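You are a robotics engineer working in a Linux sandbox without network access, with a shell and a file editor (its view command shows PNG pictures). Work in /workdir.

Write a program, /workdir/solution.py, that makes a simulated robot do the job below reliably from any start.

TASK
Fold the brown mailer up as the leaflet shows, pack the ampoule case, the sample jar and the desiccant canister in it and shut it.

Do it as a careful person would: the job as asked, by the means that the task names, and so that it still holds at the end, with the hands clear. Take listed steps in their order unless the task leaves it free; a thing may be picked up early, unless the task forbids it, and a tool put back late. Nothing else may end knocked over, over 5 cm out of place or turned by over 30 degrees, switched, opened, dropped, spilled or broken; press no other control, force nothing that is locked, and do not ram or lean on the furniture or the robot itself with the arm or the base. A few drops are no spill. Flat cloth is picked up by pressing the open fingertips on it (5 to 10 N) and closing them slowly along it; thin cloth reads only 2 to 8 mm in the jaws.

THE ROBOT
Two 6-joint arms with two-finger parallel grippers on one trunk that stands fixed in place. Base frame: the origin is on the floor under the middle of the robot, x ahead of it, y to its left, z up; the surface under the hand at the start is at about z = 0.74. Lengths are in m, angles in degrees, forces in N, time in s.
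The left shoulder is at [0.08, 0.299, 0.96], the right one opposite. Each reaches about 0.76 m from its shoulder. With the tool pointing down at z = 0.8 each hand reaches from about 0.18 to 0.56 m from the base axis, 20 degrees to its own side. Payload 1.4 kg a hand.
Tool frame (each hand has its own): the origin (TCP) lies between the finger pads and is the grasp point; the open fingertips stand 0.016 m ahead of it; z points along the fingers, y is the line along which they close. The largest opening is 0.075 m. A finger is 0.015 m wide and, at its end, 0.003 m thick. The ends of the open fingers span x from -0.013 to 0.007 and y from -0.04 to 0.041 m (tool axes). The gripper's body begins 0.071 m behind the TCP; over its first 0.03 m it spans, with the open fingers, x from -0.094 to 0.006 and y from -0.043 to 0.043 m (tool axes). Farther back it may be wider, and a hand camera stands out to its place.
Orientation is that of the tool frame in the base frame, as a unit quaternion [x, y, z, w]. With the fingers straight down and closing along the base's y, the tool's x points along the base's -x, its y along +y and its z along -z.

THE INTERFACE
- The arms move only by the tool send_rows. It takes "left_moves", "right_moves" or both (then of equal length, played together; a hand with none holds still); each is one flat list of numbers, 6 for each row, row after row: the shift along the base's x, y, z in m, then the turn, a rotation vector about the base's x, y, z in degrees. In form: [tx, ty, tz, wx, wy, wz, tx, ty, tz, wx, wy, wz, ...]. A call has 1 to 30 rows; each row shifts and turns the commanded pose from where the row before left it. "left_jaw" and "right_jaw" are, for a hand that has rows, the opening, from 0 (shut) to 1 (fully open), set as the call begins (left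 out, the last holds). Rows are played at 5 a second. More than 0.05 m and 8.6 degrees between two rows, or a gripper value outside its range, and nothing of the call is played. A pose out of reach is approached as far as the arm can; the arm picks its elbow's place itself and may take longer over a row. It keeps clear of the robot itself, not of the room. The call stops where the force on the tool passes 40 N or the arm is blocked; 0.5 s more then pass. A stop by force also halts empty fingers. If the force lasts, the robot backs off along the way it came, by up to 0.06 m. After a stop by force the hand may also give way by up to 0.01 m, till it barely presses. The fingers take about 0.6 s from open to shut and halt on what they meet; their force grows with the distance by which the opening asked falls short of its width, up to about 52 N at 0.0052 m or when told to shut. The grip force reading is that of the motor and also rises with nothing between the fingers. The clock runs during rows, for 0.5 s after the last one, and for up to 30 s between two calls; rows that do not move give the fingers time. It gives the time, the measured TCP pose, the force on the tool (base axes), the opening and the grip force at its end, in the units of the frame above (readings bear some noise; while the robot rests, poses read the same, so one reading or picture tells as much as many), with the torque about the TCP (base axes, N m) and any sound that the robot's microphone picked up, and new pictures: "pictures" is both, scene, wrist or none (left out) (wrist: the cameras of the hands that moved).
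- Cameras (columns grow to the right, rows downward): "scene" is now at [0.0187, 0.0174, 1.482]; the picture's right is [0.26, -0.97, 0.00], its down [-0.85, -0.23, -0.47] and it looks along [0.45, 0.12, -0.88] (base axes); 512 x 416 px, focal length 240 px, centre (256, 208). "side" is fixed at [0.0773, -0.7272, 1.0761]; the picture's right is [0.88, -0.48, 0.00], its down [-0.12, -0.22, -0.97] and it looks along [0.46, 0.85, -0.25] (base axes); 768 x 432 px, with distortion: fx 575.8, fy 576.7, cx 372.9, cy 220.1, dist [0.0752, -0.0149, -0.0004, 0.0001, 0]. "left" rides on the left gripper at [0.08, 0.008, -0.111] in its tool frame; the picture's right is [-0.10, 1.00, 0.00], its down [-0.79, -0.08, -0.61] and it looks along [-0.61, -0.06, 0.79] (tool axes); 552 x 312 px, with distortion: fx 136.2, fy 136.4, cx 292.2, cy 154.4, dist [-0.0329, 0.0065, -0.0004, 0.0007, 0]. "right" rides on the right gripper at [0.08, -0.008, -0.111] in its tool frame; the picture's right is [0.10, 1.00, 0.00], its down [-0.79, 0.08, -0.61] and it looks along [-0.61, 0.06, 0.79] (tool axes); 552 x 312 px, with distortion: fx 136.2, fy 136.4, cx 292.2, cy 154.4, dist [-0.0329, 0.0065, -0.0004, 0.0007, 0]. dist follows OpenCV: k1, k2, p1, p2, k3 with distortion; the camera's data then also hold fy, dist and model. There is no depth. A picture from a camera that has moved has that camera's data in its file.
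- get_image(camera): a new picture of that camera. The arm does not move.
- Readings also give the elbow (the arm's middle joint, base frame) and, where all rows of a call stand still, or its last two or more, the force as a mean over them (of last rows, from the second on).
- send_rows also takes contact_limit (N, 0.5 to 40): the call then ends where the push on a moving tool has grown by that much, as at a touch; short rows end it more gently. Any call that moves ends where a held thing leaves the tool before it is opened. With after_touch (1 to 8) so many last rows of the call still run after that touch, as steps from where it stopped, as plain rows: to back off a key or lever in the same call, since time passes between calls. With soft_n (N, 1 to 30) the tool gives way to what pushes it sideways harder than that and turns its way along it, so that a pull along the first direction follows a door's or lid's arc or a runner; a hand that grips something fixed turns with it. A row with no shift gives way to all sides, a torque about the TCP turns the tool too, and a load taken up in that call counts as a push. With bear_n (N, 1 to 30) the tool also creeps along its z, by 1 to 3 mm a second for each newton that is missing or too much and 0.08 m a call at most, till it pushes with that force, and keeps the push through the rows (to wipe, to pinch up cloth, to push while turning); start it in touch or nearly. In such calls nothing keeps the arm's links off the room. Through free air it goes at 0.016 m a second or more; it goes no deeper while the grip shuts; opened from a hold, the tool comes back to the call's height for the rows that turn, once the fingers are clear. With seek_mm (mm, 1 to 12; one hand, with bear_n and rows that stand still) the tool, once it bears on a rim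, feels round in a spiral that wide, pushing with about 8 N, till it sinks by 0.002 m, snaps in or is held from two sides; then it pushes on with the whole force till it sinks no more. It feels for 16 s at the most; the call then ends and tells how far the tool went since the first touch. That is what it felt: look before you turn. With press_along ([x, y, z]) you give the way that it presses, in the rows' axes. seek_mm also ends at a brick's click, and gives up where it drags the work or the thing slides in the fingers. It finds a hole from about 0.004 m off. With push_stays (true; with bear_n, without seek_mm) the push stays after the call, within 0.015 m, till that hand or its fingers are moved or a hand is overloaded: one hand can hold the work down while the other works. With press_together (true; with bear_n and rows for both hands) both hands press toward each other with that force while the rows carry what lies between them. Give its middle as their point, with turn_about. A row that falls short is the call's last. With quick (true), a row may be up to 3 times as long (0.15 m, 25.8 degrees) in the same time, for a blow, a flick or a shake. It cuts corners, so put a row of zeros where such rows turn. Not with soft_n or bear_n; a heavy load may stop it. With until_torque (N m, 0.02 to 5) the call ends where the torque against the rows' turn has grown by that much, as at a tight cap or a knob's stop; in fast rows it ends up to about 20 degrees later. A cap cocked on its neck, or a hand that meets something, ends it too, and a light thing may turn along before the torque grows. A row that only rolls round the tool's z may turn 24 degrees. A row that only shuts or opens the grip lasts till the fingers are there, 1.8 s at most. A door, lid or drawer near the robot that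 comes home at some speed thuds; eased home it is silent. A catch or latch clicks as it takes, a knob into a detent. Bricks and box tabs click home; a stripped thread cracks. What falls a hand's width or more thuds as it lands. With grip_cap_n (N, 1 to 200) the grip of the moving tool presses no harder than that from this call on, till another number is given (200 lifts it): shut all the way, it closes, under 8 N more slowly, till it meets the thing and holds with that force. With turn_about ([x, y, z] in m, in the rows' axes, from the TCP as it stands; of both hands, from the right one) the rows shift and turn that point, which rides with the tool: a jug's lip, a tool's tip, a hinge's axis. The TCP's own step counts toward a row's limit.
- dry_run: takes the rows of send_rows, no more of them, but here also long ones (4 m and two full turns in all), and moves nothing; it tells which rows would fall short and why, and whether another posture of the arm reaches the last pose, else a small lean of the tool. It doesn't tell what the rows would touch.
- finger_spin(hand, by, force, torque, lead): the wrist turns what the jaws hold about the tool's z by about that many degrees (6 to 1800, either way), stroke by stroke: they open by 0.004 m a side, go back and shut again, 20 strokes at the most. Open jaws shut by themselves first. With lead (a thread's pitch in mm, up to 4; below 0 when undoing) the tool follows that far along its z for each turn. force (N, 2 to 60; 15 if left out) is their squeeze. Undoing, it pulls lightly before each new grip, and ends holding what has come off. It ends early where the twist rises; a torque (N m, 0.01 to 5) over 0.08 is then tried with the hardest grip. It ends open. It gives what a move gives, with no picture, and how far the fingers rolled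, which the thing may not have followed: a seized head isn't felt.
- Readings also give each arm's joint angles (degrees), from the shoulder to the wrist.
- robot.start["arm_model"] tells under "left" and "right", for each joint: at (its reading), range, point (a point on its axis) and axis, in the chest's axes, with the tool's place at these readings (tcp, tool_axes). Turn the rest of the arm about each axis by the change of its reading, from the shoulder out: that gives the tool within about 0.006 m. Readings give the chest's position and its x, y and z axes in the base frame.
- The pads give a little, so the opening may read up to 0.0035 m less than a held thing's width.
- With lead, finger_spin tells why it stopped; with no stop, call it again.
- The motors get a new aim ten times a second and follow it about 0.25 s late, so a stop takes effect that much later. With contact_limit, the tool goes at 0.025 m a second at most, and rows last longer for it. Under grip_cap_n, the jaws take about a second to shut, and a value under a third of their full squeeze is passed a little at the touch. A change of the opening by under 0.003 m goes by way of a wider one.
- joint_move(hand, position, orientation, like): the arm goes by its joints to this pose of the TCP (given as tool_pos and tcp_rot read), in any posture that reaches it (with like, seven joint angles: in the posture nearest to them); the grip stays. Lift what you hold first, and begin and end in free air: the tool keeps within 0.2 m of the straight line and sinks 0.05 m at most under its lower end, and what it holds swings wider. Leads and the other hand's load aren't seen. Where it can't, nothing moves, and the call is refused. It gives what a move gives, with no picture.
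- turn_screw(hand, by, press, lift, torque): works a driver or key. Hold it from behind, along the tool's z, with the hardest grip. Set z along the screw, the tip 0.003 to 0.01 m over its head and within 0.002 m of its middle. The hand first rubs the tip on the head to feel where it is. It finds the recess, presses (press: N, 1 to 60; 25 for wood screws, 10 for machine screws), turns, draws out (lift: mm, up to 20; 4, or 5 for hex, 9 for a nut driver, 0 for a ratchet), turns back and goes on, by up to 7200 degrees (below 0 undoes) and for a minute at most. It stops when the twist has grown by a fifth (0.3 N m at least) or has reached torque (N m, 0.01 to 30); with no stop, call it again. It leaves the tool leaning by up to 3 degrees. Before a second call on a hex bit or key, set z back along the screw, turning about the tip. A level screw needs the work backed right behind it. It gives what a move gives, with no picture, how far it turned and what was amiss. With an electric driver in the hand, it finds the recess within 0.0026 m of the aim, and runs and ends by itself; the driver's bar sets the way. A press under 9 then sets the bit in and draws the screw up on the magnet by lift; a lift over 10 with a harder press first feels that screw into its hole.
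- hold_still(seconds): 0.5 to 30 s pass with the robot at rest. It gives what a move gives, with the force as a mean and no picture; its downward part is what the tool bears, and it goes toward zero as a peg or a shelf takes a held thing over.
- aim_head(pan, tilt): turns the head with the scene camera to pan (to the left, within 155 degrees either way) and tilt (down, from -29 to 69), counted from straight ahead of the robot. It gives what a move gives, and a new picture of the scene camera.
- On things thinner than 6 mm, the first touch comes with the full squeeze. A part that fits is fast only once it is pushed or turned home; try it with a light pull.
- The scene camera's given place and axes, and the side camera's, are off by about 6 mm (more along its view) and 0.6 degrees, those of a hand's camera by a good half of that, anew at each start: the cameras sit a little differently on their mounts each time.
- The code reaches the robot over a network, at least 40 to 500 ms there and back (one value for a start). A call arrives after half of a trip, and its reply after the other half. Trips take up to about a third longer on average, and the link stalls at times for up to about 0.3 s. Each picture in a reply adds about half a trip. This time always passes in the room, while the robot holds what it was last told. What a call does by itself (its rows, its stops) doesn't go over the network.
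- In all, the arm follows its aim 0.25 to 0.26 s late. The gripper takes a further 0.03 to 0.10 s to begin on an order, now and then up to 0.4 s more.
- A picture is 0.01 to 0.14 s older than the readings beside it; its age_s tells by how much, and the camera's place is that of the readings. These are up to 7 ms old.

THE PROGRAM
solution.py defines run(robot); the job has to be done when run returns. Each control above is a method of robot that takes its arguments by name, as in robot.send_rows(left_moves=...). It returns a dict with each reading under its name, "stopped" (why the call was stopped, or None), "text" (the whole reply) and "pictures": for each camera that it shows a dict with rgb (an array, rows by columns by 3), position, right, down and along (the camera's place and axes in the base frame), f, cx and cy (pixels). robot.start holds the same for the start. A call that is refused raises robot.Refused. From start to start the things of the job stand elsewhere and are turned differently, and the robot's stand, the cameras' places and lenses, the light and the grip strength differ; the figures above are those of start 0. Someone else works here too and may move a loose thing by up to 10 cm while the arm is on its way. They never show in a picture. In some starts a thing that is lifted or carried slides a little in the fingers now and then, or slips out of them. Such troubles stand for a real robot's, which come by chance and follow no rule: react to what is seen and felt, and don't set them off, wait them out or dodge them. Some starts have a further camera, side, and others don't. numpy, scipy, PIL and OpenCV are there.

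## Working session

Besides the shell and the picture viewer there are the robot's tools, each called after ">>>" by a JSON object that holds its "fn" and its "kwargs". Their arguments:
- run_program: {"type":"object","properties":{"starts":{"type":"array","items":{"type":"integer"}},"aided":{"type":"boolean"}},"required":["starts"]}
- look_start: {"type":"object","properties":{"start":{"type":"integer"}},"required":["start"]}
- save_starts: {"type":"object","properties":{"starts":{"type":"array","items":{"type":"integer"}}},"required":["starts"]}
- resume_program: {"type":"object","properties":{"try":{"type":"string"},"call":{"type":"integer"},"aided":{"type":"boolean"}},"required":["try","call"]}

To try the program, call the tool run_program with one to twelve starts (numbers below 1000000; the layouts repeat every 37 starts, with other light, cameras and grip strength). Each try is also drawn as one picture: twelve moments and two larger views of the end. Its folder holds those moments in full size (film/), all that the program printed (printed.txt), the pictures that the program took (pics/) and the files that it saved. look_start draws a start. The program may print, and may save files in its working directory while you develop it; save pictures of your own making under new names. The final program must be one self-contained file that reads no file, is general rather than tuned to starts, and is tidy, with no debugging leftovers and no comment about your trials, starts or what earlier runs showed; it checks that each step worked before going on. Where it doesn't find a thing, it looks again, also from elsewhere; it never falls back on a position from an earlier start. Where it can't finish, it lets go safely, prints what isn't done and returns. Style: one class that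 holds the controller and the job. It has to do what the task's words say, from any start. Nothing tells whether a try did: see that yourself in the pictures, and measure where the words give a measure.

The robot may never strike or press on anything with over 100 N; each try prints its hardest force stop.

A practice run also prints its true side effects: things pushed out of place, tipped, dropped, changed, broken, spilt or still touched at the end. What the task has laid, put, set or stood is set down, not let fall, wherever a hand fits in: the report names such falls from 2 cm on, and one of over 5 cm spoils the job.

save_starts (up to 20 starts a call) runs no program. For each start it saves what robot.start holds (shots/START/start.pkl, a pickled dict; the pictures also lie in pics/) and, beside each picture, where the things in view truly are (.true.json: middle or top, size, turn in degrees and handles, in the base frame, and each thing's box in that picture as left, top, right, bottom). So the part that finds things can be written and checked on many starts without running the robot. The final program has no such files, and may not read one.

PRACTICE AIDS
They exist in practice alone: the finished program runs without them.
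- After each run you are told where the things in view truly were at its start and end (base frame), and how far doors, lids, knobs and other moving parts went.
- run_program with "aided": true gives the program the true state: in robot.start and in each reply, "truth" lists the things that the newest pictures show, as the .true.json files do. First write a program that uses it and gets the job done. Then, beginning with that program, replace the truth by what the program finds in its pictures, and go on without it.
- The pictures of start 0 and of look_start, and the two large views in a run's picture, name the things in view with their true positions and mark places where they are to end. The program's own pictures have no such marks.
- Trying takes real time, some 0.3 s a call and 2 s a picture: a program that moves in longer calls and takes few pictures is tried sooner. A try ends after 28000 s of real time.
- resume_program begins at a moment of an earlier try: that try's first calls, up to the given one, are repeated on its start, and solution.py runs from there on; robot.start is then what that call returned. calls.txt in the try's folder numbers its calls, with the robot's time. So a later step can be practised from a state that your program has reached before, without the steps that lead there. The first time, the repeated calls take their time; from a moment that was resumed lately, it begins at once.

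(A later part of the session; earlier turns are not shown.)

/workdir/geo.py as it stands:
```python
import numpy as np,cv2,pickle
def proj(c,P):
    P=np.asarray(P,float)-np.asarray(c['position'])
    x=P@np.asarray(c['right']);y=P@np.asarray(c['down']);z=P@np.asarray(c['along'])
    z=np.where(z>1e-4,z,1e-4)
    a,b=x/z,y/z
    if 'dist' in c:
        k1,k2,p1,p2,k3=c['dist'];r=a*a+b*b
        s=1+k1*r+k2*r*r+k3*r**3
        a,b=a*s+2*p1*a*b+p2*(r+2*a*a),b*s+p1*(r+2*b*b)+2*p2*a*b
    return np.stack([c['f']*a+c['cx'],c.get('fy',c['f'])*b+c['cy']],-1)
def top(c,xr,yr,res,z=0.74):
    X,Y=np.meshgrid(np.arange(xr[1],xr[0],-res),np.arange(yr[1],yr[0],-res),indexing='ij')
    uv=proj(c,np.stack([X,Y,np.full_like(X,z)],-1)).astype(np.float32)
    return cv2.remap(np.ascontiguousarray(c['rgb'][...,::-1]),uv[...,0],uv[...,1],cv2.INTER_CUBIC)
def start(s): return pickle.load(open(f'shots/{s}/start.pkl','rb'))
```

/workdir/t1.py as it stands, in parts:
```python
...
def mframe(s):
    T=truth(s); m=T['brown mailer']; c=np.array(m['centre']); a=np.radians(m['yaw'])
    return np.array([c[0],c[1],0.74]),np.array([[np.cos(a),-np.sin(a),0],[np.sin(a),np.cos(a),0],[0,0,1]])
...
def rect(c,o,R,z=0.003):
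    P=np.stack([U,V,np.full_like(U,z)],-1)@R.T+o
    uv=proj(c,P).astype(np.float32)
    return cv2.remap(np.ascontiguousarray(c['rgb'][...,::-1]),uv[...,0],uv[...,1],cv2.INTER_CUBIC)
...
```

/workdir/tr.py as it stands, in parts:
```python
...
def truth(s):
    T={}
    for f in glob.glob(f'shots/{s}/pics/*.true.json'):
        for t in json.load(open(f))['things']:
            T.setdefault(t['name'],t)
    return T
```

```bash
cd /workdir && ls && cat lab.py
```

```text
__pycache__
exp.py
fit0.py
geo.py
kin.py
lab.py
pics
runs
s1.pkl
s2.pkl
shots
solution.py
start0
t1.py
t2.py
t3.py
t4.py
t5.py
t6.py
tr.py
v
import numpy as np, pickle, cv2
from scipy.spatial.transform import Rotation as Rot, Slerp
from scipy.ndimage import map_coordinates,gaussian_filter
from scipy.optimize import least_squares
from geo import proj
from fit0 import moved,fitcam
np.set_printoptions(precision=1,suppress=True,linewidth=200)
H=('left','right')
TIP=np.array([0.001,-0.0007,0.016])
FZ=np.array([12,6,0,-6,-12,-20,-28,-36,-44])/1e3
FT=np.array([3.22,4.19,5.25,6.31,7.55,10.74,14.08,17.43,20.77])/1e3
FX=np.array([-7.28,-12.69,-17.86,-21.71,-25.56,-30.65,-35.86,-41.87,-47.39])/1e3
def nomcam(h,c):
    sg=1 if h=='left' else -1
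    al=np.array([-0.6085,-0.0605*sg,0.7912]); ri=np.array([-0.099*sg,0.995,0]); al/=np.linalg.norm(al); ri-=al*(ri@al); ri/=np.linalg.norm(ri)
    d={k:v for k,v in c.items() if k!='rgb'}; d.update(position=np.array([0.08,0.008*sg,-0.111]),right=ri,along=al,down=np.cross(al,ri)); return d
def mount(h,c,g=0.075):
    P=[];N=[];m=len(FZ)
    for sg in(1,-1):
        P+=[[0.006,sg*(g/2+t),z] for t,z in zip(FT,FZ)]+[[x,sg*g/2,z] for x,z in zip(FX,FZ)]+[[0.005,sg*(g/2+0.0008),0.016]]
        N+=[[0,sg,0]]*m+[[0,-sg,0]]*m+[[0,0,0]]
    P=np.array(P)+[0,-0.00072,0];N=np.array(N); lum=gaussian_filter(c['rgb'].astype(np.float32).mean(2),0.5); c=nomcam(h,c); x=np.zeros(6)
    for rg in(7,5,4,3,2,2):
        cc=moved(c,x); uv=proj(cc,P); n=np.zeros_like(uv)
        for o in(0,2*m+1):
            for a in(o,o+m):
                t=uv[a+m-1]-uv[a]; t=np.array([t[1],-t[0]])/np.linalg.norm(t)
                n[a:a+m]=t*np.sign((proj(cc,P[a]+0.001*N[a])-uv[a])@t)
            t=uv[o+2*m]-(uv[o+1]+uv[o+m+1])/2; n[o+2*m]=t/np.linalg.norm(t)
        ts=np.arange(-rg-1.5,rg+1.51,0.25); Q=uv[:,None]+ts[None,:,None]*n[:,None]
        pr=map_coordinates(lum,[Q[...,1],Q[...,0]],order=1); G=pr[:,12:]-pr[:,:-12]
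        k=G.argmax(1); gm=G.max(1); w=np.clip(G-0.6*gm[:,None],0,None)*(abs(np.arange(G.shape[1])-k[:,None])<8)
        t=(w*ts[6:-6]).sum(1)/(w.sum(1)+1e-9); tgt=uv+t[:,None]*n
        W=(gm>15)*np.where(N[:,1]==0,2,1)/0.2
        f=lambda x:np.r_[((proj(moved(c,x),P)-tgt)*n).sum(1)*W,x[:3]/0.0026,x[3:]/0.004]
        x=least_squares(f,x,loss='soft_l1',f_scale=2,x_scale=[.001]*3+[.01]*3).x
    return moved(c,x)
def T(p,R):
    M=np.eye(4); M[:3,:3]=R.as_matrix() if isinstance(R,Rot) else R; M[:3,3]=p; return M
def camT(c):
    return T(c['position'],Rot.from_matrix(np.array([c['right'],c['down'],c['along']]).T))
inv=np.linalg.inv
def frame(z,fwd):
    z=np.array(z,float); z/=np.linalg.norm(z); x=-np.array(fwd,float); x-=z*(x@z); x/=np.linalg.norm(x)
    return np.array([x,np.cross(z,x),z]).T
def ori(head,pitch=0,lean=0):
    """head: direction the camera faces; pitch>0: tip points forward; lean>0: tip points to the left of forward"""
    return (Rot.from_euler('z',head,degrees=True)*Rot.from_euler('x',lean,degrees=True)*Rot.from_euler('y',-pitch,degrees=True)*Rot.from_quat([0,1,0,0])).as_matrix()
SHORT={'left':'L','right':'R','front':'f','back':'b','ear':'e','wall':'w','inner':'i','outer':'o','top':'t','lid':'lid','wing':'wing','tuck':'tuck','flap':''}
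class Lab:
    def __init__(s,robot,state=None):
        s.r=robot; s.last=robot.start; s.log=[]; s.f=open('out.txt','w'); s.shots=[]; s.n=0
        s.cmd={h:s.read(h) for h in H}; s.err={h:np.eye(4) for h in H}
        if state: s.__dict__.update(pickle.load(open(state,'rb')))
        else: s.mount={h:mount(h,robot.start['pictures'][h]) for h in H}
        s.sync()
    def save(s,name):
        pickle.dump(dict(cmd=s.cmd,err=s.err,mount=s.mount,n=s.n),open(name,'wb')); s.say('saved',name,'call',s.n)
    def say(s,*a): print(*a,file=s.f,flush=True)
    def sync(s):
        for t in s.last.get('truth',[]):
            if t['name']=='brown mailer':
                s.M=T([t['centre'][0],t['centre'][1],0.74],Rot.from_euler('z',t['yaw'],degrees=True))
    def truth(s):
        o=[]
        for t in s.last.get('truth',[]):
            if t['name']=='brown mailer': o.insert(0,'M%s %g/%g'%(t['centre'],t['yaw'],t['tilt']))
            elif 'now' in t and t['name'].startswith('brown') and abs(t['now'])>0.9: o.append(''.join(SHORT[w] for w in t['name'].split()[2:])+'=%.0f'%t['now'])
        return ' '.join(o[:1]+sorted(o[1:]))
    def read(s,h): return T(s.last[h+'_tool_pos'],Rot.from_quat(s.last[h+'_tcp_rot']))
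    def tip(s,h):
        """true tip pose in mailer frame"""
        return inv(s.M)@s.err[h]@s.read(h)@T(TIP,np.eye(3))
    def call(s,name,**kw):
        r=getattr(s.r,name)(**kw); s.n+=1
        s.log.append((name,kw,{h:s.cmd[h].copy() for h in H},r))
        if 'time' in r: s.last=r
        return r
    def rows(s,a,goals,step,rstep):
        out=[]
        for b in goals:
            ta,tb=a@T(TIP,np.eye(3)),b@T(TIP,np.eye(3))
            w=Rot.from_matrix(b[:3,:3]@a[:3,:3].T).as_rotvec()
            n=max(1,int(np.ceil(max(np.linalg.norm(tb[:3,3]-ta[:3,3])/step,np.degrees(np.linalg.norm(w))/rstep))))
            for i in range(1,n+1):
                R=Rot.from_rotvec(w*i/n).as_matrix()@a[:3,:3]
                out.append(T(ta[:3,3]+(tb[:3,3]-ta[:3,3])*i/n-R@TIP,R))
            a=b
        return out
    def play(s,paths,jaw={},pad=1,tag='',**kw):
        n=max(len(p) for p in paths.values())+pad
        paths={h:p+[p[-1]]*(n-len(p)) for h,p in paths.items()}
        for i in range(0,n,30):
            a={}
            for h,p in paths.items():
                m=[]
                for b in p[i:i+30]:
                    c=s.cmd[h]; m+=list(b[:3,3]-c[:3,3])+list(Rot.from_matrix(b[:3,:3]@c[:3,:3].T).as_rotvec(degrees=True)); s.cmd[h]=b
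                a[h+'_moves']=[float(v) for v in m]
                if h in jaw: a[h+'_jaw']=jaw[h]
            k=dict(kw)
            if i+30<n: k.pop('pictures',0)
            r=s.call('send_rows',**a,**k)
            if 'out of reach' in r['text']:
                s.say('  SHORT',[l for l in r['text'].split('\n') if 'out of reach' in l])
                for h in paths:
                    if h+' hand out of reach' in r['text']: s.cmd[h]=s.read(h)
                raise RuntimeError('short')
            if r['stopped']:
                s.say('  STOP',r['stopped'])
                old=dict(s.cmd)
                for h in H: s.cmd[h]=s.read(h)
                for h in H:
                    if h not in paths: s.play({h:s.rows(s.cmd[h],[old[h]],0.015,7)},tag='repress')
                break
        snd=[l for l in r['text'].split('\n') if 'sound' in l or 'short' in l or 'heard' in l]
        if tag is not None:
          for h in paths: s.say(s.n,tag,h[0].upper(),'tip',s.tip(h)[:3,3]*1e3,'lag',s.M[:3,:3].T@(s.read(h)-s.cmd[h])[:3,3]*1e3,'F',s.M[:3,:3].T@r[h+'_force'],'g%.1f'%(r[h+'_finger_gap']*1e3),s.truth(),*snd)
        return r
    def goal(s,h,p,R):
        return inv(s.err[h])@s.M@T(np.array(p)/1e3,R)@T(-TIP,np.eye(3))
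    def go(s,h,pts,step=30,rstep=7,jaw=None,**kw):
        """pts: list of (tip mm in mailer frame, R in mailer frame)"""
        return s.play({h:s.rows(s.cmd[h],[s.goal(h,*q) for q in pts],step/1e3,rstep)},{} if jaw is None else {h:jaw},**kw)
    def world(s,h,p,R,**kw):
        return s.play({h:s.rows(s.cmd[h],[T(p,R)],0.04,7)},**kw)
    def wristcam(s,h,pic):
        C=s.err[h]@s.read(h)@camT(s.mount[h]); c=dict(pic); c.update(position=C[:3,3],right=C[:3,0],down=C[:3,1],along=C[:3,2]); return c
    def calib(s,h):
        pic=s.last['pictures'].get(h) or s.call('get_image',camera=h)['pictures'][h]
        c=s.wristcam(h,pic); x,n,m,_=fitcam(c,s.M[:3,3],s.M[:3,:3])
        s.err[h]=camT(moved(c,x))@inv(camT(s.mount[h]))@inv(s.read(h))
        s.say('calib',h,n,round(m,2),(s.err[h]@s.read(h)@np.r_[TIP,1]-s.read(h)@np.r_[TIP,1])[:3]*1e3,Rot.from_matrix(s.err[h][:3,:3]).as_rotvec(degrees=True))
    def snap(s,cam='side',at=(0,0,30),half=(130,90)):
        c=s.call('get_image',camera=cam)['pictures'][cam]; im=np.ascontiguousarray(c['rgb'][...,::-1])
        if cam in H: im=cv2.resize(im[:250,110:470],(520,360),interpolation=cv2.INTER_CUBIC)
        else:
            u,v=proj(c,(s.M@np.r_[np.array(at)/1e3,1])[:3]); im=cv2.resize(cv2.getRectSubPix(im,(2*half[0],2*half[1]),(float(u),float(v))),(520,360),interpolation=cv2.INTER_CUBIC)
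        cv2.putText(im,str(s.n),(4,18),0,0.6,(0,0,255),2); s.shots.append(im)
    def done(s):
        pickle.dump(s.log,open('log.pkl','wb'))
        if not s.shots: s.shots=[np.zeros((10,10,3),np.uint8)]
        if s.shots:
            S=s.shots+[s.shots[0]*0]*(-len(s.shots)%3)
            cv2.imwrite('/workdir/v/last.png',np.vstack([np.hstack(S[i:i+3]) for i in range(0,len(S),3)]))
        s.f.close(); open('/workdir/v/last.txt','w').write(open('out.txt').read())
```

```bash
cd /workdir && cat kin.py && cat fit0.py && cat geo.py tr.py t1.py && cat exp.py
```

```text
import numpy as np
from scipy.spatial.transform import Rotation as Rot
from scipy.spatial.distance import cdist
LO=np.array([-148,-88,2,-88,2,-118.]);HI=np.array([173,118,175,88,178,118.])
SG={'left':1,'right':-1}
L1=0.264;L2=np.hypot(0.245,0.06);A2=np.degrees(np.arctan2(0.06,0.245))
def ik(h,M):
    """joint angles (deg) and skeleton; reach margin in m"""
    sg=SG[h];R=M[:3,:3];W=M[:3,3]-0.1664*R[:,2]-0.044*R[:,0]
    b=np.array([0.06,0.3*sg,0.96]);d=W-b;az=np.arctan2(d[1],d[0])
    er=np.array([np.cos(az),np.sin(az),0]);n=np.array([-er[1],er[0],0]);ez=np.array([0,0,1.])
    z=R[:,2];dl=z-n*(z@n);dl/=np.linalg.norm(dl);up=np.cross(dl,n)
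    q5=90+sg*np.degrees(np.arcsin(z@n));J4=W-0.074*dl;J2=b+0.02*er
    r,hh=(J4-J2)@er,(J4-J2)[2];D=np.hypot(r,hh);margin=L1+L2-D;D=min(D,L1+L2-1e-6)
    e1=np.arctan2(hh,r)+np.arccos(np.clip((L1*L1+D*D-L2*L2)/(2*L1*D),-1,1))
    J3=J2+L1*(np.cos(e1)*er+np.sin(e1)*ez);f=J4-J3;e2=np.degrees(np.arctan2(f[2],f@er))
    q2=90-np.degrees(e1);q3=90+A2-e2-q2;q4=-np.degrees(np.arctan2(dl[2],dl@er))-q2-(q3-90)
    q4=(q4+180)%360-180
    q6=-sg*np.degrees(np.arctan2(np.cross(-up,R[:,0])@z,-up@R[:,0]))
    return np.array([-sg*np.degrees(az),q2,q3,q4,q5,q6]),margin,(J2,J3,J4,W,up,n)
def fk(h,q):
    sg=SG[h]
    P=np.array([[0.06,0.3*sg,0.92],[0.08,0.3*sg,0.96],[0.08,0.3*sg,1.224],[0.325,0.3*sg,1.284],[0.399,0.3*sg,1.284],[0.399,0.3*sg,1.284]])
    A=np.array([[0,0,-sg],[0,1,0],[0,1,0],[0,1,0],[0,0,sg],[-sg,0,0.]])
    M=np.eye(4);pts=[];ax=[]
    for p,a,t in zip(P,A,np.radians(np.array(q)-[0,0,90,0,90,0])):
        pts.append(M[:3,:3]@p+M[:3,3]);ax.append(M[:3,:3]@a)
        S=np.eye(4);S[:3,:3]=Rot.from_rotvec(a*t).as_matrix();S[:3,3]=p-S[:3,:3]@p;M=M@S
    E=np.array([[0,0,1,0.5654],[0,1,0,0.3*sg],[-1,0,0,1.24],[0,0,0,1]])
    return M@E,np.array(pts),np.array(ax)
def seg(a,b,r,n): return [np.r_[a+(b-a)*t,r] for t in np.linspace(0,1,n)]
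def hand(h,gap):
    S=[];v=np.array
    for sg in(1,-1):
        for z,t,x in((0.014,.003,-.006),(0.005,.004,-.013),(-0.005,.006,-.021),(-.017,.01,-.029),(-.03,.015,-.037),(-.045,.02,-.048),(-.06,.02,-.085)):
            S+=seg(v([0.006-t/2,sg*(gap/2+t/2),z]),v([x+t/2,sg*(gap/2+t/2),z]),t/2,int((0.006-x)/0.012)+2)
    for y in np.linspace(-.031,.031,5): S+=seg(v([-.006,y,-.083]),v([-.082,y,-.083]),.013,6)
    S+=seg(v([-.044,0,-.11]),v([-.044,0,-.185]),.031,5)+seg(v([-.083,0,-.1]),v([-.083,0,-.115]),.014,2)
    S+=seg(v([-.01,0,-.125]),v([.07,.008*SG[h],-.122]),.006,7)+[np.r_[.088,.008*SG[h],-.121,.018]]
    return v(S)
def body(h,M,gap=0):
    q,m,(J2,J3,J4,W,up,n)=ik(h,M);S=hand(h,gap);S[:,:3]=S[:,:3]@M[:3,:3].T+M[:3,3]
    A=seg(W+0.04*up,W+0.062*up,.032,2)+seg(J4-0.012*n,J4+0.012*n,.033,2)+seg(J4+0.04*up,W+0.05*up,.022,2)+seg(J3+(J4-J3)*.15,J4,.038,8)+seg(J2,J3,.042,7)
    return np.vstack([S,A]),q,m
def dist(A,B): return (cdist(A[:,:3],B[:,:3])-A[:,3,None]-B[None,:,3]).min()
def plate(S):
    S=S[:-7];d=np.maximum(np.abs(S[:,:3]-[0.045,0,0.817])-[0.122,0.425,0.03],0)
    return (np.linalg.norm(d,axis=1)-S[:,3]).min()
from geo import *
from scipy.spatial.transform import Rotation as Rot
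from scipy.ndimage import map_coordinates,gaussian_filter
from scipy.optimize import least_squares
HALF=[(0,-101.5),(7,-104.4),(10,-111.3),(90,-111.3),(90,-109.5),(118,-108.5),(138,-94),(138,-60),(135,-57),(93,-56),(151.3,-54.5),(151.3,-51.5),(158,-51),(213.5,-48.5),(213.5,-38),(216.5,-36),(216.5,-20),(213.5,-18),
(213.5,18),(216.5,20),(216.5,36),(213.5,38),(213.5,48.5),(158,51),(151.3,51.5),(151.3,54.5),(93,56),(135,57),(138,60),(138,94),(118,108.5),(90,109.5),(83,113),(96,118),(110,130),(121,146),(130,165),(130,193),(82,209),(82,216.8),(77,216.8),(77,250),(72,262.5),(59,268),(0,268)]
def outline(H=HALF):
    H=np.array(H,float)/1000
    return np.vstack([H,(H*[-1,1])[-2:0:-1]])
def samples(poly,step=0.004):
    P=[];N=[];I=[]
    for i,(a,b) in enumerate(zip(poly,np.roll(poly,-1,0))):
        L=np.linalg.norm(b-a)
        if L<0.006: continue
        d=(b-a)/L
        for t in np.linspace(0.002,L-0.002,max(1,int(L/step))):
            p=a+d*t
            if 0.05<abs(p[1])<0.06 and 0.088<abs(p[0])<0.14: continue
            if 0.108<p[1]<0.119 and abs(p[0])<0.097: continue
            P.append(p);N.append([d[1],-d[0]]);I.append(i)
    return np.array(P),np.array(N),np.array(I)
def moved(c,x):
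    R=Rot.from_rotvec(x[3:]).as_matrix()
    d=dict(c); d['position']=np.array(c['position'])+x[:3]
    for k in('right','down','along'): d[k]=R@np.array(c[k])
    return d
def fitcam(c,o,Rm,ranges=(18,12,8,5,3,3),prior=(0.02,0.15),H=HALF,x0=None):
    im=c['rgb'].astype(np.float32); ch=gaussian_filter(im[...,0]-im[...,1],0.7); lum=gaussian_filter(im.mean(2),0.7)
    P,N,I=samples(outline(H)); N3=np.c_[N,0*N[:,0]]@Rm.T; P0=np.c_[P,0*P[:,0]]@Rm.T+o
    x=np.zeros(6) if x0 is None else x0.copy()
    for rg in ranges:
        cc=moved(c,x); facing=((cc['position']-P0)*N3).sum(1)>0
        P3=P0+np.outer(np.where(facing,0.0015,0.003),[0,0,1])
        uv=proj(cc,P3); tg=proj(cc,P3+0.001*np.cross([0,0,1],N3))-uv; n=np.c_[tg[:,1],-tg[:,0]]; n/=np.linalg.norm(n,axis=1)[:,None]
        n*=np.sign(((proj(cc,P3+0.001*N3)-uv)*n).sum(1))[:,None]
        ts=np.arange(-rg-1.5,rg+1.51,0.25); Q=uv[:,None]+ts[None,:,None]*n[:,None]
        pr=map_coordinates(ch,[Q[...,1],Q[...,0]],order=1,cval=np.nan); lu=map_coordinates(lum,[Q[...,1],Q[...,0]],order=1,cval=0)
        g=np.nan_to_num(pr[:,:-12]-pr[:,12:]); g[(lu[:,12:]<45)|(lu[:,:-12]<45)]=0
        k=g.argmax(1); gm=g.max(1); w=np.clip(g-0.6*gm[:,None],0,None)*(abs(np.arange(g.shape[1])-k[:,None])<8)
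        t=(w*ts[6:-6]).sum(1)/(w.sum(1)+1e-9)
        ok=(gm>10)&(((P3-cc['position'])@cc['along'])>0.03)
        tgt=uv+t[:,None]*n
        def f(x): return np.r_[(((proj(moved(c,x),P3)-tgt)*n).sum(1))[ok],x[:3]/prior[0],x[3:]/prior[1]]
        x=least_squares(f,x,loss='cauchy',f_scale=max(0.4,rg/6),x_scale=[.001]*3+[.01]*3).x
    r=f(x)[:-6]
    scale=((proj(cc,P3+0.001*N3)-uv)*n).sum(1)
    return x,ok.sum(),np.median(abs(r)),(I[ok],P[ok],-r/scale[ok],scale[ok])
import numpy as np,cv2,pickle
def proj(c,P):
    P=np.asarray(P,float)-np.asarray(c['position'])
    x=P@np.asarray(c['right']);y=P@np.asarray(c['down']);z=P@np.asarray(c['along'])
    z=np.where(z>1e-4,z,1e-4)
    a,b=x/z,y/z
    if 'dist' in c:
        k1,k2,p1,p2,k3=c['dist'];r=a*a+b*b
        s=1+k1*r+k2*r*r+k3*r**3
        a,b=a*s+2*p1*a*b+p2*(r+2*a*a),b*s+p1*(r+2*b*b)+2*p2*a*b
    return np.stack([c['f']*a+c['cx'],c.get('fy',c['f'])*b+c['cy']],-1)
def top(c,xr,yr,res,z=0.74):
    X,Y=np.meshgrid(np.arange(xr[1],xr[0],-res),np.arange(yr[1],yr[0],-res),indexing='ij')
    uv=proj(c,np.stack([X,Y,np.full_like(X,z)],-1)).astype(np.float32)
    return cv2.remap(np.ascontiguousarray(c['rgb'][...,::-1]),uv[...,0],uv[...,1],cv2.INTER_CUBIC)
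def start(s): return pickle.load(open(f'shots/{s}/start.pkl','rb'))
import json,glob,pickle,numpy as np
def truth(s):
    T={}
    for f in glob.glob(f'shots/{s}/pics/*.true.json'):
        for t in json.load(open(f))['things']:
            T.setdefault(t['name'],t)
    return T
from geo import *
from tr import *
import sys
def mframe(s):
    T=truth(s); m=T['brown mailer']; c=np.array(m['centre']); a=np.radians(m['yaw'])
    return np.array([c[0],c[1],0.74]),np.array([[np.cos(a),-np.sin(a),0],[np.sin(a),np.cos(a),0],[0,0,1]])
res=0.0004
U,V=np.meshgrid(np.arange(-0.24,0.24,res),np.arange(0.29,-0.13,-res))
def rect(c,o,R,z=0.003):
    P=np.stack([U,V,np.full_like(U,z)],-1)@R.T+o
    uv=proj(c,P).astype(np.float32)
    return cv2.remap(np.ascontiguousarray(c['rgb'][...,::-1]),uv[...,0],uv[...,1],cv2.INTER_CUBIC)
if __name__=='__main__':
    for s in range(37):
        d=start(s); c=d['pictures']['side']; o,R=mframe(s)
        r=o-c['position']; print(s,round(np.linalg.norm(r),2),round(np.degrees(np.arcsin(-r[2]/np.linalg.norm(r)))),round(c['f']),end=' | ')
    d=start(5); cv2.imwrite('v/a.png',rect(d['pictures']['side'],*mframe(5)))
from lab import *
STATE='/workdir/s2.pkl'
def pol(a,r,t=4):
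    a=np.radians(a); return (90+r*np.cos(a)+t*np.sin(a), -78, 1.5+r*np.sin(a)-t*np.cos(a))
def main(L):
    Rr=ori(90,0,45)
    def back(a):
        L.go('right',[(pol(b,36),Rr) for b in range(a-15,54,-15)],step=20,tag='back')
    L.go('right',[(pol(b,36),Rr) for b in range(60,151,15)],step=20,tag='fold')
    L.call('hold_still',seconds=10); L.say(L.truth()); back(150)
    L.go('right',[(pol(b,36),Rr) for b in range(75,181,15)]+[((56,-78,-6),Rr)],step=20,tag='fold')
    L.snap(at=(80,-78,30),half=(65,45))
    back(180)
    L.go('right',[(pol(b,36),Rr) for b in range(75,181,15)]+[((56,-78,-6),Rr)],step=20,tag='fold')
    back(180)
    L.go('right',[(pol(b,36),Rr) for b in range(75,166,15)]+[((60,-78,10),Rr),((60,-78,-20),Rr)],step=20,tag='fold')
    L.call('hold_still',seconds=10); L.say(L.truth()); back(180)
    L.call('hold_still',seconds=5); L.say(L.truth())
    L.snap(at=(80,-78,30),half=(65,45))
    R0=ori(90,0,0)
    L.go('right',[((125,-78,70),Rr),((75,-78,70),R0),((75,-78,28),R0)],step=25,tag='behind')
    for u,z in ((110,26),(122,18)):
        L.go('right',[((u,-78,z),R0)],step=12,tag='unbend')
        L.go('right',[((78,-78,28),R0)],step=20,tag='free')
```

View /workdir/start0/pics/000_side.png

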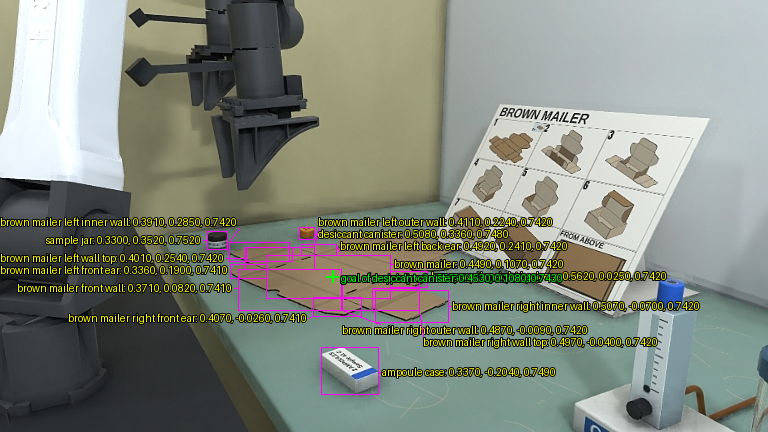

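View /workdir/start0/pics/000_scene.png

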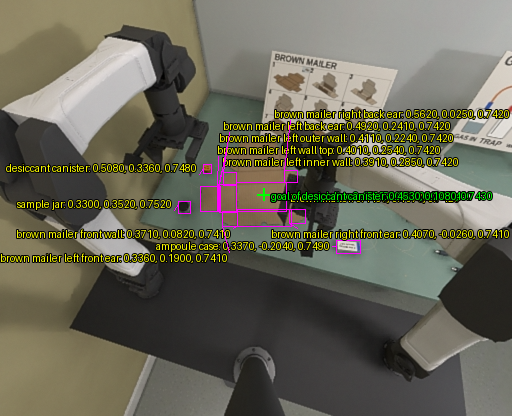

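```bash
cd /workdir && python -c "
from tr import *
for s in range(37):
    T=truth(s); m=T['brown mailer']
    print(s,m['centre'][:2],m['yaw'],[ (k[:6],T[k]['centre'][:2]) for k in ('ampoule case','sample jar','desiccant canister') if k in T])
T=truth(8)
for k,v in T.items(): print(k,{a:b for a,b in v.items() if a not in ('name','box')})
"; ls runs; ls v | head -80
```

```text
0 [0.449, 0.107] -72.0 [('ampoul', [0.337, -0.204]), ('sample', [0.33, 0.352]), ('desicc', [0.508, 0.336])]
1 [0.406, 0.099] -155.0 [('ampoul', [0.383, -0.268]), ('sample', [0.364, 0.327]), ('desicc', [0.453, 0.353])]
2 [0.396, 0.019] -162.0 [('ampoul', [0.266, -0.296]), ('sample', [0.36, 0.208]), ('desicc', [0.32, 0.301])]
3 [0.541, 0.011] 114.0 [('ampoul', [0.358, -0.259]), ('sample', [0.476, 0.342]), ('desicc', [0.371, 0.154])]
4 [0.4, 0.141] -127.0 [('ampoul', [0.339, -0.183]), ('sample', [0.389, 0.353]), ('desicc', [0.299, 0.306])]
5 [0.473, 0.123] -97.0 [('ampoul', [0.564, -0.133]), ('sample', [0.513, 0.412]), ('desicc', [0.652, 0.407])]
6 [0.247, 0.033] -111.0 [('ampoul', [0.232, -0.244]), ('sample', [0.187, 0.215]), ('desicc', [0.316, 0.301])]
7 [0.41, 0.084] -114.0 [('ampoul', [0.628, -0.168]), ('sample', [0.462, 0.373]), ('desicc', [0.39, 0.42])]
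8 [0.404, 0.01] -84.0 [('ampoul', [0.386, -0.299]), ('sample', [0.398, 0.397]), ('desicc', [0.517, 0.222])]
9 [0.425, 0.14] -135.0 [('ampoul', [0.341, -0.119]), ('sample', [0.393, 0.336]), ('desicc', [0.577, 0.363])]
10 [0.445, 0.089] -96.0 [('ampoul', [0.47, -0.237]), ('sample', [0.377, 0.288]), ('desicc', [0.557, 0.297])]
11 [0.493, 0.22] 87.0 [('ampoul', [0.337, -0.191]), ('sample', [0.397, 0.416]), ('desicc', [0.269, 0.424])]
12 [0.525, -0.029] 143.0 [('ampoul', [0.301, -0.314]), ('sample', [0.588, 0.229]), ('desicc', [0.645, 0.071])]
13 [0.383, -0.077] 37.0 [('ampoul', [0.382, -0.33]), ('sample', [0.456, 0.255]), ('desicc', [0.369, 0.293])]
14 [0.461, 0.093] 12.0 [('ampoul', [0.46, -0.209]), ('sample', [0.555, 0.406]), ('desicc', [0.283, 0.317])]
15 [0.435, -0.046] -61.0 [('ampoul', [0.36, -0.277]), ('sample', [0.333, 0.205]), ('desicc', [0.427, 0.316])]
16 [0.558, 0.219] 33.0 [('ampoul', [0.374, -0.132]), ('sample', [0.386, 0.519]), ('desicc', [0.637, 0.405])]
17 [0.358, 0.028] -103.0 [('ampoul', [0.257, -0.258]), ('sample', [0.269, 0.287]), ('desicc', [0.415, 0.32])]
18 [0.378, 0.115] -114.0 [('ampoul', [0.394, -0.197]), ('sample', [0.321, 0.362]), ('desicc', [0.596, 0.23])]
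19 [0.394, 0.014] -43.0 [('ampoul', [0.412, -0.241]), ('sample', [0.438, 0.32]), ('desicc', [0.374, 0.232])]
20 [0.408, 0.095] -66.0 [('ampoul', [0.518, -0.223]), ('sample', [0.489, 0.397]), ('desicc', [0.419, 0.429])]
21 [0.446, -0.065] -1.0 [('ampoul', [0.42, -0.268]), ('sample', [0.44, 0.257]), ('desicc', [0.299, 0.229])]
22 [0.542, 0.031] 22.0 [('ampoul', [0.551, -0.174]), ('sample', [0.437, 0.324]), ('desicc', [0.519, 0.35])]
23 [0.423, 0.011] -143.0 [('ampoul', [0.402, -0.285]), ('sample', [0.676, 0.238]), ('desicc', [0.708, 0.101])]
24 [0.443, 0.049] -93.0 [('ampoul', [0.384, -0.235]), ('sample', [0.546, 0.314]), ('desicc', [0.49, 0.356])]
25 [0.326, 0.147] -94.0 [('ampoul', [0.49, -0.207]), ('sample', [0.481, 0.323]), ('desicc', [0.476, 0.428])]
26 [0.444, 0.139] 143.0 [('ampoul', [0.42, -0.238]), ('sample', [0.508, 0.315]), ('desicc', [0.439, 0.413])]
27 [0.475, 0.176] -127.0 [('ampoul', [0.326, -0.146]), ('sample', [0.502, 0.399]), ('desicc', [0.369, 0.455])]
28 [0.459, 0.116] -104.0 [('ampoul', [0.385, -0.161]), ('sample', [0.663, 0.323]), ('desicc', [0.599, 0.393])]
29 [0.451, 0.133] -36.0 [('ampoul', [0.339, -0.115]), ('sample', [0.391, 0.38]), ('desicc', [0.633, 0.386])]
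30 [0.415, 0.216] -168.0 [('ampoul', [0.411, -0.136]), ('sample', [0.489, 0.408]), ('desicc', [0.306, 0.37])]
31 [0.365, 0.145] -167.0 [('ampoul', [0.303, -0.232]), ('sample', [0.46, 0.448]), ('desicc', [0.377, 0.325])]
32 [0.421, 0.021] -73.0 [('ampoul', [0.439, -0.334]), ('sample', [0.526, 0.402]), ('desicc', [0.417, 0.345])]
33 [0.373, 0.138] -68.0 [('ampoul', [0.367, -0.258]), ('sample', [0.676, 0.322]), ('desicc', [0.395, 0.37])]
34 [0.332, 0.165] -83.0 [('ampoul', [0.403, -0.114]), ('sample', [0.537, 0.454]), ('desicc', [0.498, 0.381])]
35 [0.28, 0.069] -74.0 [('ampoul', [0.251, -0.203]), ('sample', [0.439, 0.311]), ('desicc', [0.316, 0.361])]
36 [0.416, 0.098] -179.0 [('ampoul', [0.468, -0.249]), ('sample', [0.409, 0.336]), ('desicc', [0.53, 0.244])]
brown mailer {'centre': [0.404, 0.01, 0.741], 'size': [0.186, 0.108, 0.003], 'yaw': -84.0, 'tilt': 0, 'foot_top_z': [0.74, 0.743]}
ampoule case {'centre': [0.386, -0.299, 0.749], 'size': [0.07, 0.03, 0.018], 'yaw': 162.0, 'tilt': 0, 'foot_top_z': [0.74, 0.758]}
brown mailer inside {'top': [0.408, 0.01, 0.743], 'size': [0.142, 0.081], 'yaw': -84.0}
sample jar {'centre': [0.398, 0.397, 0.752], 'size': [0.037, 0.037, 0.025], 'yaw': 176.0, 'tilt': 0, 'foot_top_z': [0.74, 0.765]}
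desiccant canister {'centre': [0.517, 0.222, 0.748], 'size': [0.03, 0.03, 0.017], 'yaw': 168.0, 'tilt': 0, 'foot_top_z': [0.74, 0.757]}
brown mailer front wall {'centre': [0.321, 0.001, 0.741], 'moves': 'turns', 'axis': [-0.1, 1.0, 0.0], 'pivot': [0.35, 0.004, 0.741], 'now': 0.0, 'shut_open': [90.0, 0.0]}
brown mailer right front ear {'centre': [0.334, -0.112, 0.741], 'handles': [[0.339, -0.129, 0.741]], 'moves': 'turns', 'axis': [-1.0, -0.1, 0.0], 'pivot': [0.329, -0.088, 0.741], 'now': -0.0, 'shut_open': [90.0, 0.0]}
brown mailer right outer wall {'centre': [0.416, -0.112, 0.741], 'moves': 'turns', 'axis': [-1.0, -0.1, 0.0], 'pivot': [0.413, -0.083, 0.741], 'now': -0.0, 'shut_open': [90.0, 0.0]}
brown mailer left front ear {'centre': [0.311, 0.115, 0.741], 'handles': [[0.313, 0.133, 0.741]], 'moves': 'turns', 'axis': [1.0, 0.1, 0.0], 'pivot': [0.311, 0.091, 0.741], 'now': -0.0, 'shut_open': [90.0, 0.0]}
brown mailer right wall top {'centre': [0.419, -0.144, 0.741], 'moves': 'turns', 'axis': [-1.0, -0.1, 0.0], 'pivot': [0.419, -0.141, 0.741], 'now': 0.0, 'shut_open': [90.0, 0.0]}
brown mailer left inner wall {'centre': [0.385, 0.195, 0.741], 'handles': [[0.383, 0.216, 0.741]], 'moves': 'turns', 'axis': [1.0, 0.1, 0.0], 'pivot': [0.388, 0.167, 0.741], 'now': 0.0, 'shut_open': [90.0, 0.0]}
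brown mailer left wall top {'centre': [0.388, 0.164, 0.741], 'moves': 'turns', 'axis': [1.0, 0.1, 0.0], 'pivot': [0.389, 0.16, 0.741], 'now': 0.0, 'shut_open': [90.0, 0.0]}
brown mailer left outer wall {'centre': [0.391, 0.132, 0.741], 'moves': 'turns', 'axis': [1.0, 0.1, 0.0], 'pivot': [0.394, 0.102, 0.741], 'now': -0.0, 'shut_open': [90.0, 0.0]}
brown mailer right inner wall {'centre': [0.422, -0.176, 0.741], 'handles': [[0.424, -0.197, 0.741]], 'moves': 'turns', 'axis': [-1.0, -0.1, 0.0], 'pivot': [0.419, -0.148, 0.741], 'now': 0.0, 'shut_open': [90.0, 0.0]}
brown mailer back wall {'centre': [0.486, 0.018, 0.741], 'moves': 'turns', 'axis': [0.1, -1.0, 0.0], 'pivot': [0.457, 0.015, 0.741], 'now': -0.0, 'shut_open': [90.0, 0.0]}
brown mailer right back ear {'centre': [0.496, -0.095, 0.741], 'handles': [[0.494, -0.114, 0.741]], 'moves': 'turns', 'axis': [-1.0, -0.1, 0.0], 'pivot': [0.496, -0.072, 0.741], 'now': 0.0, 'shut_open': [90.0, 0.0]}
003_start5
004_start8
005_start8
006_start8
007_start8
008_start8
009_start8
010_start8
011_start8
012_start8
a.png
b.png
c.png
last.png
last.txt
```

```bash
cd /workdir && python -c "
from geo import *
import cv2,numpy as np
d=start(0); im=d['pictures']['side']['rgb'][...,::-1]
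a=cv2.resize(im[90:330,430:720],None,fx=3,fy=3,interpolation=cv2.INTER_CUBIC)
from t1 import *
d=start(8); b=rect(d['pictures']['side'],*mframe(8)); b=cv2.resize(b,(823,720))
cv2.imwrite('v/a.png',np.hstack([a,b]))
"; cat runs/012_start8/calls.txt | head -50; ls runs/012_start8 runs/012_start8/film; python -c "
import pickle
l=pickle.load(open('/workdir/runs/012_start8/log.pkl','rb'))
print(l[0][3]['text'][:3000])"
```

```text
1 2.3 s send_rows
2 5.1 s send_rows
3 8.2 s send_rows
4 11.9 s send_rows
5 14.2 s send_rows
6 16.8 s send_rows
7 18.9 s send_rows
8 20.9 s send_rows
9 22.7 s send_rows
10 24.7 s send_rows
11 24.7 s get_image
12 26.6 s send_rows
13 28.4 s send_rows
14 29.9 s send_rows
15 31.7 s send_rows
16 33.7 s send_rows
17 35.9 s send_rows
18 37.9 s send_rows
19 40.2 s send_rows
20 42.2 s send_rows
21 44.4 s send_rows
22 44.5 s get_image
23 46.6 s send_rows
24 46.7 s get_image
25 49.0 s send_rows
26 51.0 s send_rows
27 52.8 s send_rows
28 58.4 s hold_still
29 60.9 s send_rows
30 71.5 s hold_still
31 73.5 s send_rows
32 76.1 s send_rows
33 76.2 s get_image
34 78.9 s send_rows
35 81.6 s send_rows
36 84.2 s send_rows
37 87.0 s send_rows
38 97.7 s hold_still
39 100.3 s send_rows
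40 105.9 s hold_still
41 106.0 s get_image
42 108.3 s send_rows
runs/012_start8:
calls.txt
film
film.png
log.pkl
out.txt
pics
printed.txt
solution.py

runs/012_start8/film:
00_0s.png
01_5s.png
02_19s.png
03_25s.png
04_30s.png
05_42s.png
06_49s.png
07_72s.png
08_79s.png
09_84s.png
10_106s.png
11_108s.png
time: 60.9
left_tool_pos: [0.3294, 0.0154, 0.7602]
left_tcp_rot: [0.554, 0.823, -0.064, 0.111]
left_force: [-2.3, 3.6, 17.1]
left_wrist_torque: [0.02, 0.1, -0.03]
left_finger_gap: 0.0
left_finger_force: 42.5
left_joint angles: [47.0, 37.8, 0.0, 106.8, 21.2, 85.8, -20.4]
left_elbow: [0.1812, 0.1682, 1.1683]
right_tool_pos: [0.3363, -0.0712, 0.7774]
right_tcp_rot: [-0.058, 0.919, 0.39, -0.014]
right_force: [0.2, -0.8, 2.1]
right_wrist_torque: [0.02, 0.01, 0.05]
right_finger_gap: 0.0
right_finger_force: 42.4
right_joint angles: [19.2, 38.0, 0.0, 119.0, 9.5, 45.7, 17.5]
right_elbow: [0.2327, -0.2398, 1.1683]
right joints allow a turn about the tool's z of: [100.0, -140.0]
chest position: [-0.0003, -0.0002, 0.96]
chest axes: [[1.0, 0.0, 0.0003], [0.0, 1.0, 0.0], [-0.0003, 0.0, 1.0]]
head pan, tilt: [4.8, 59.9]
```

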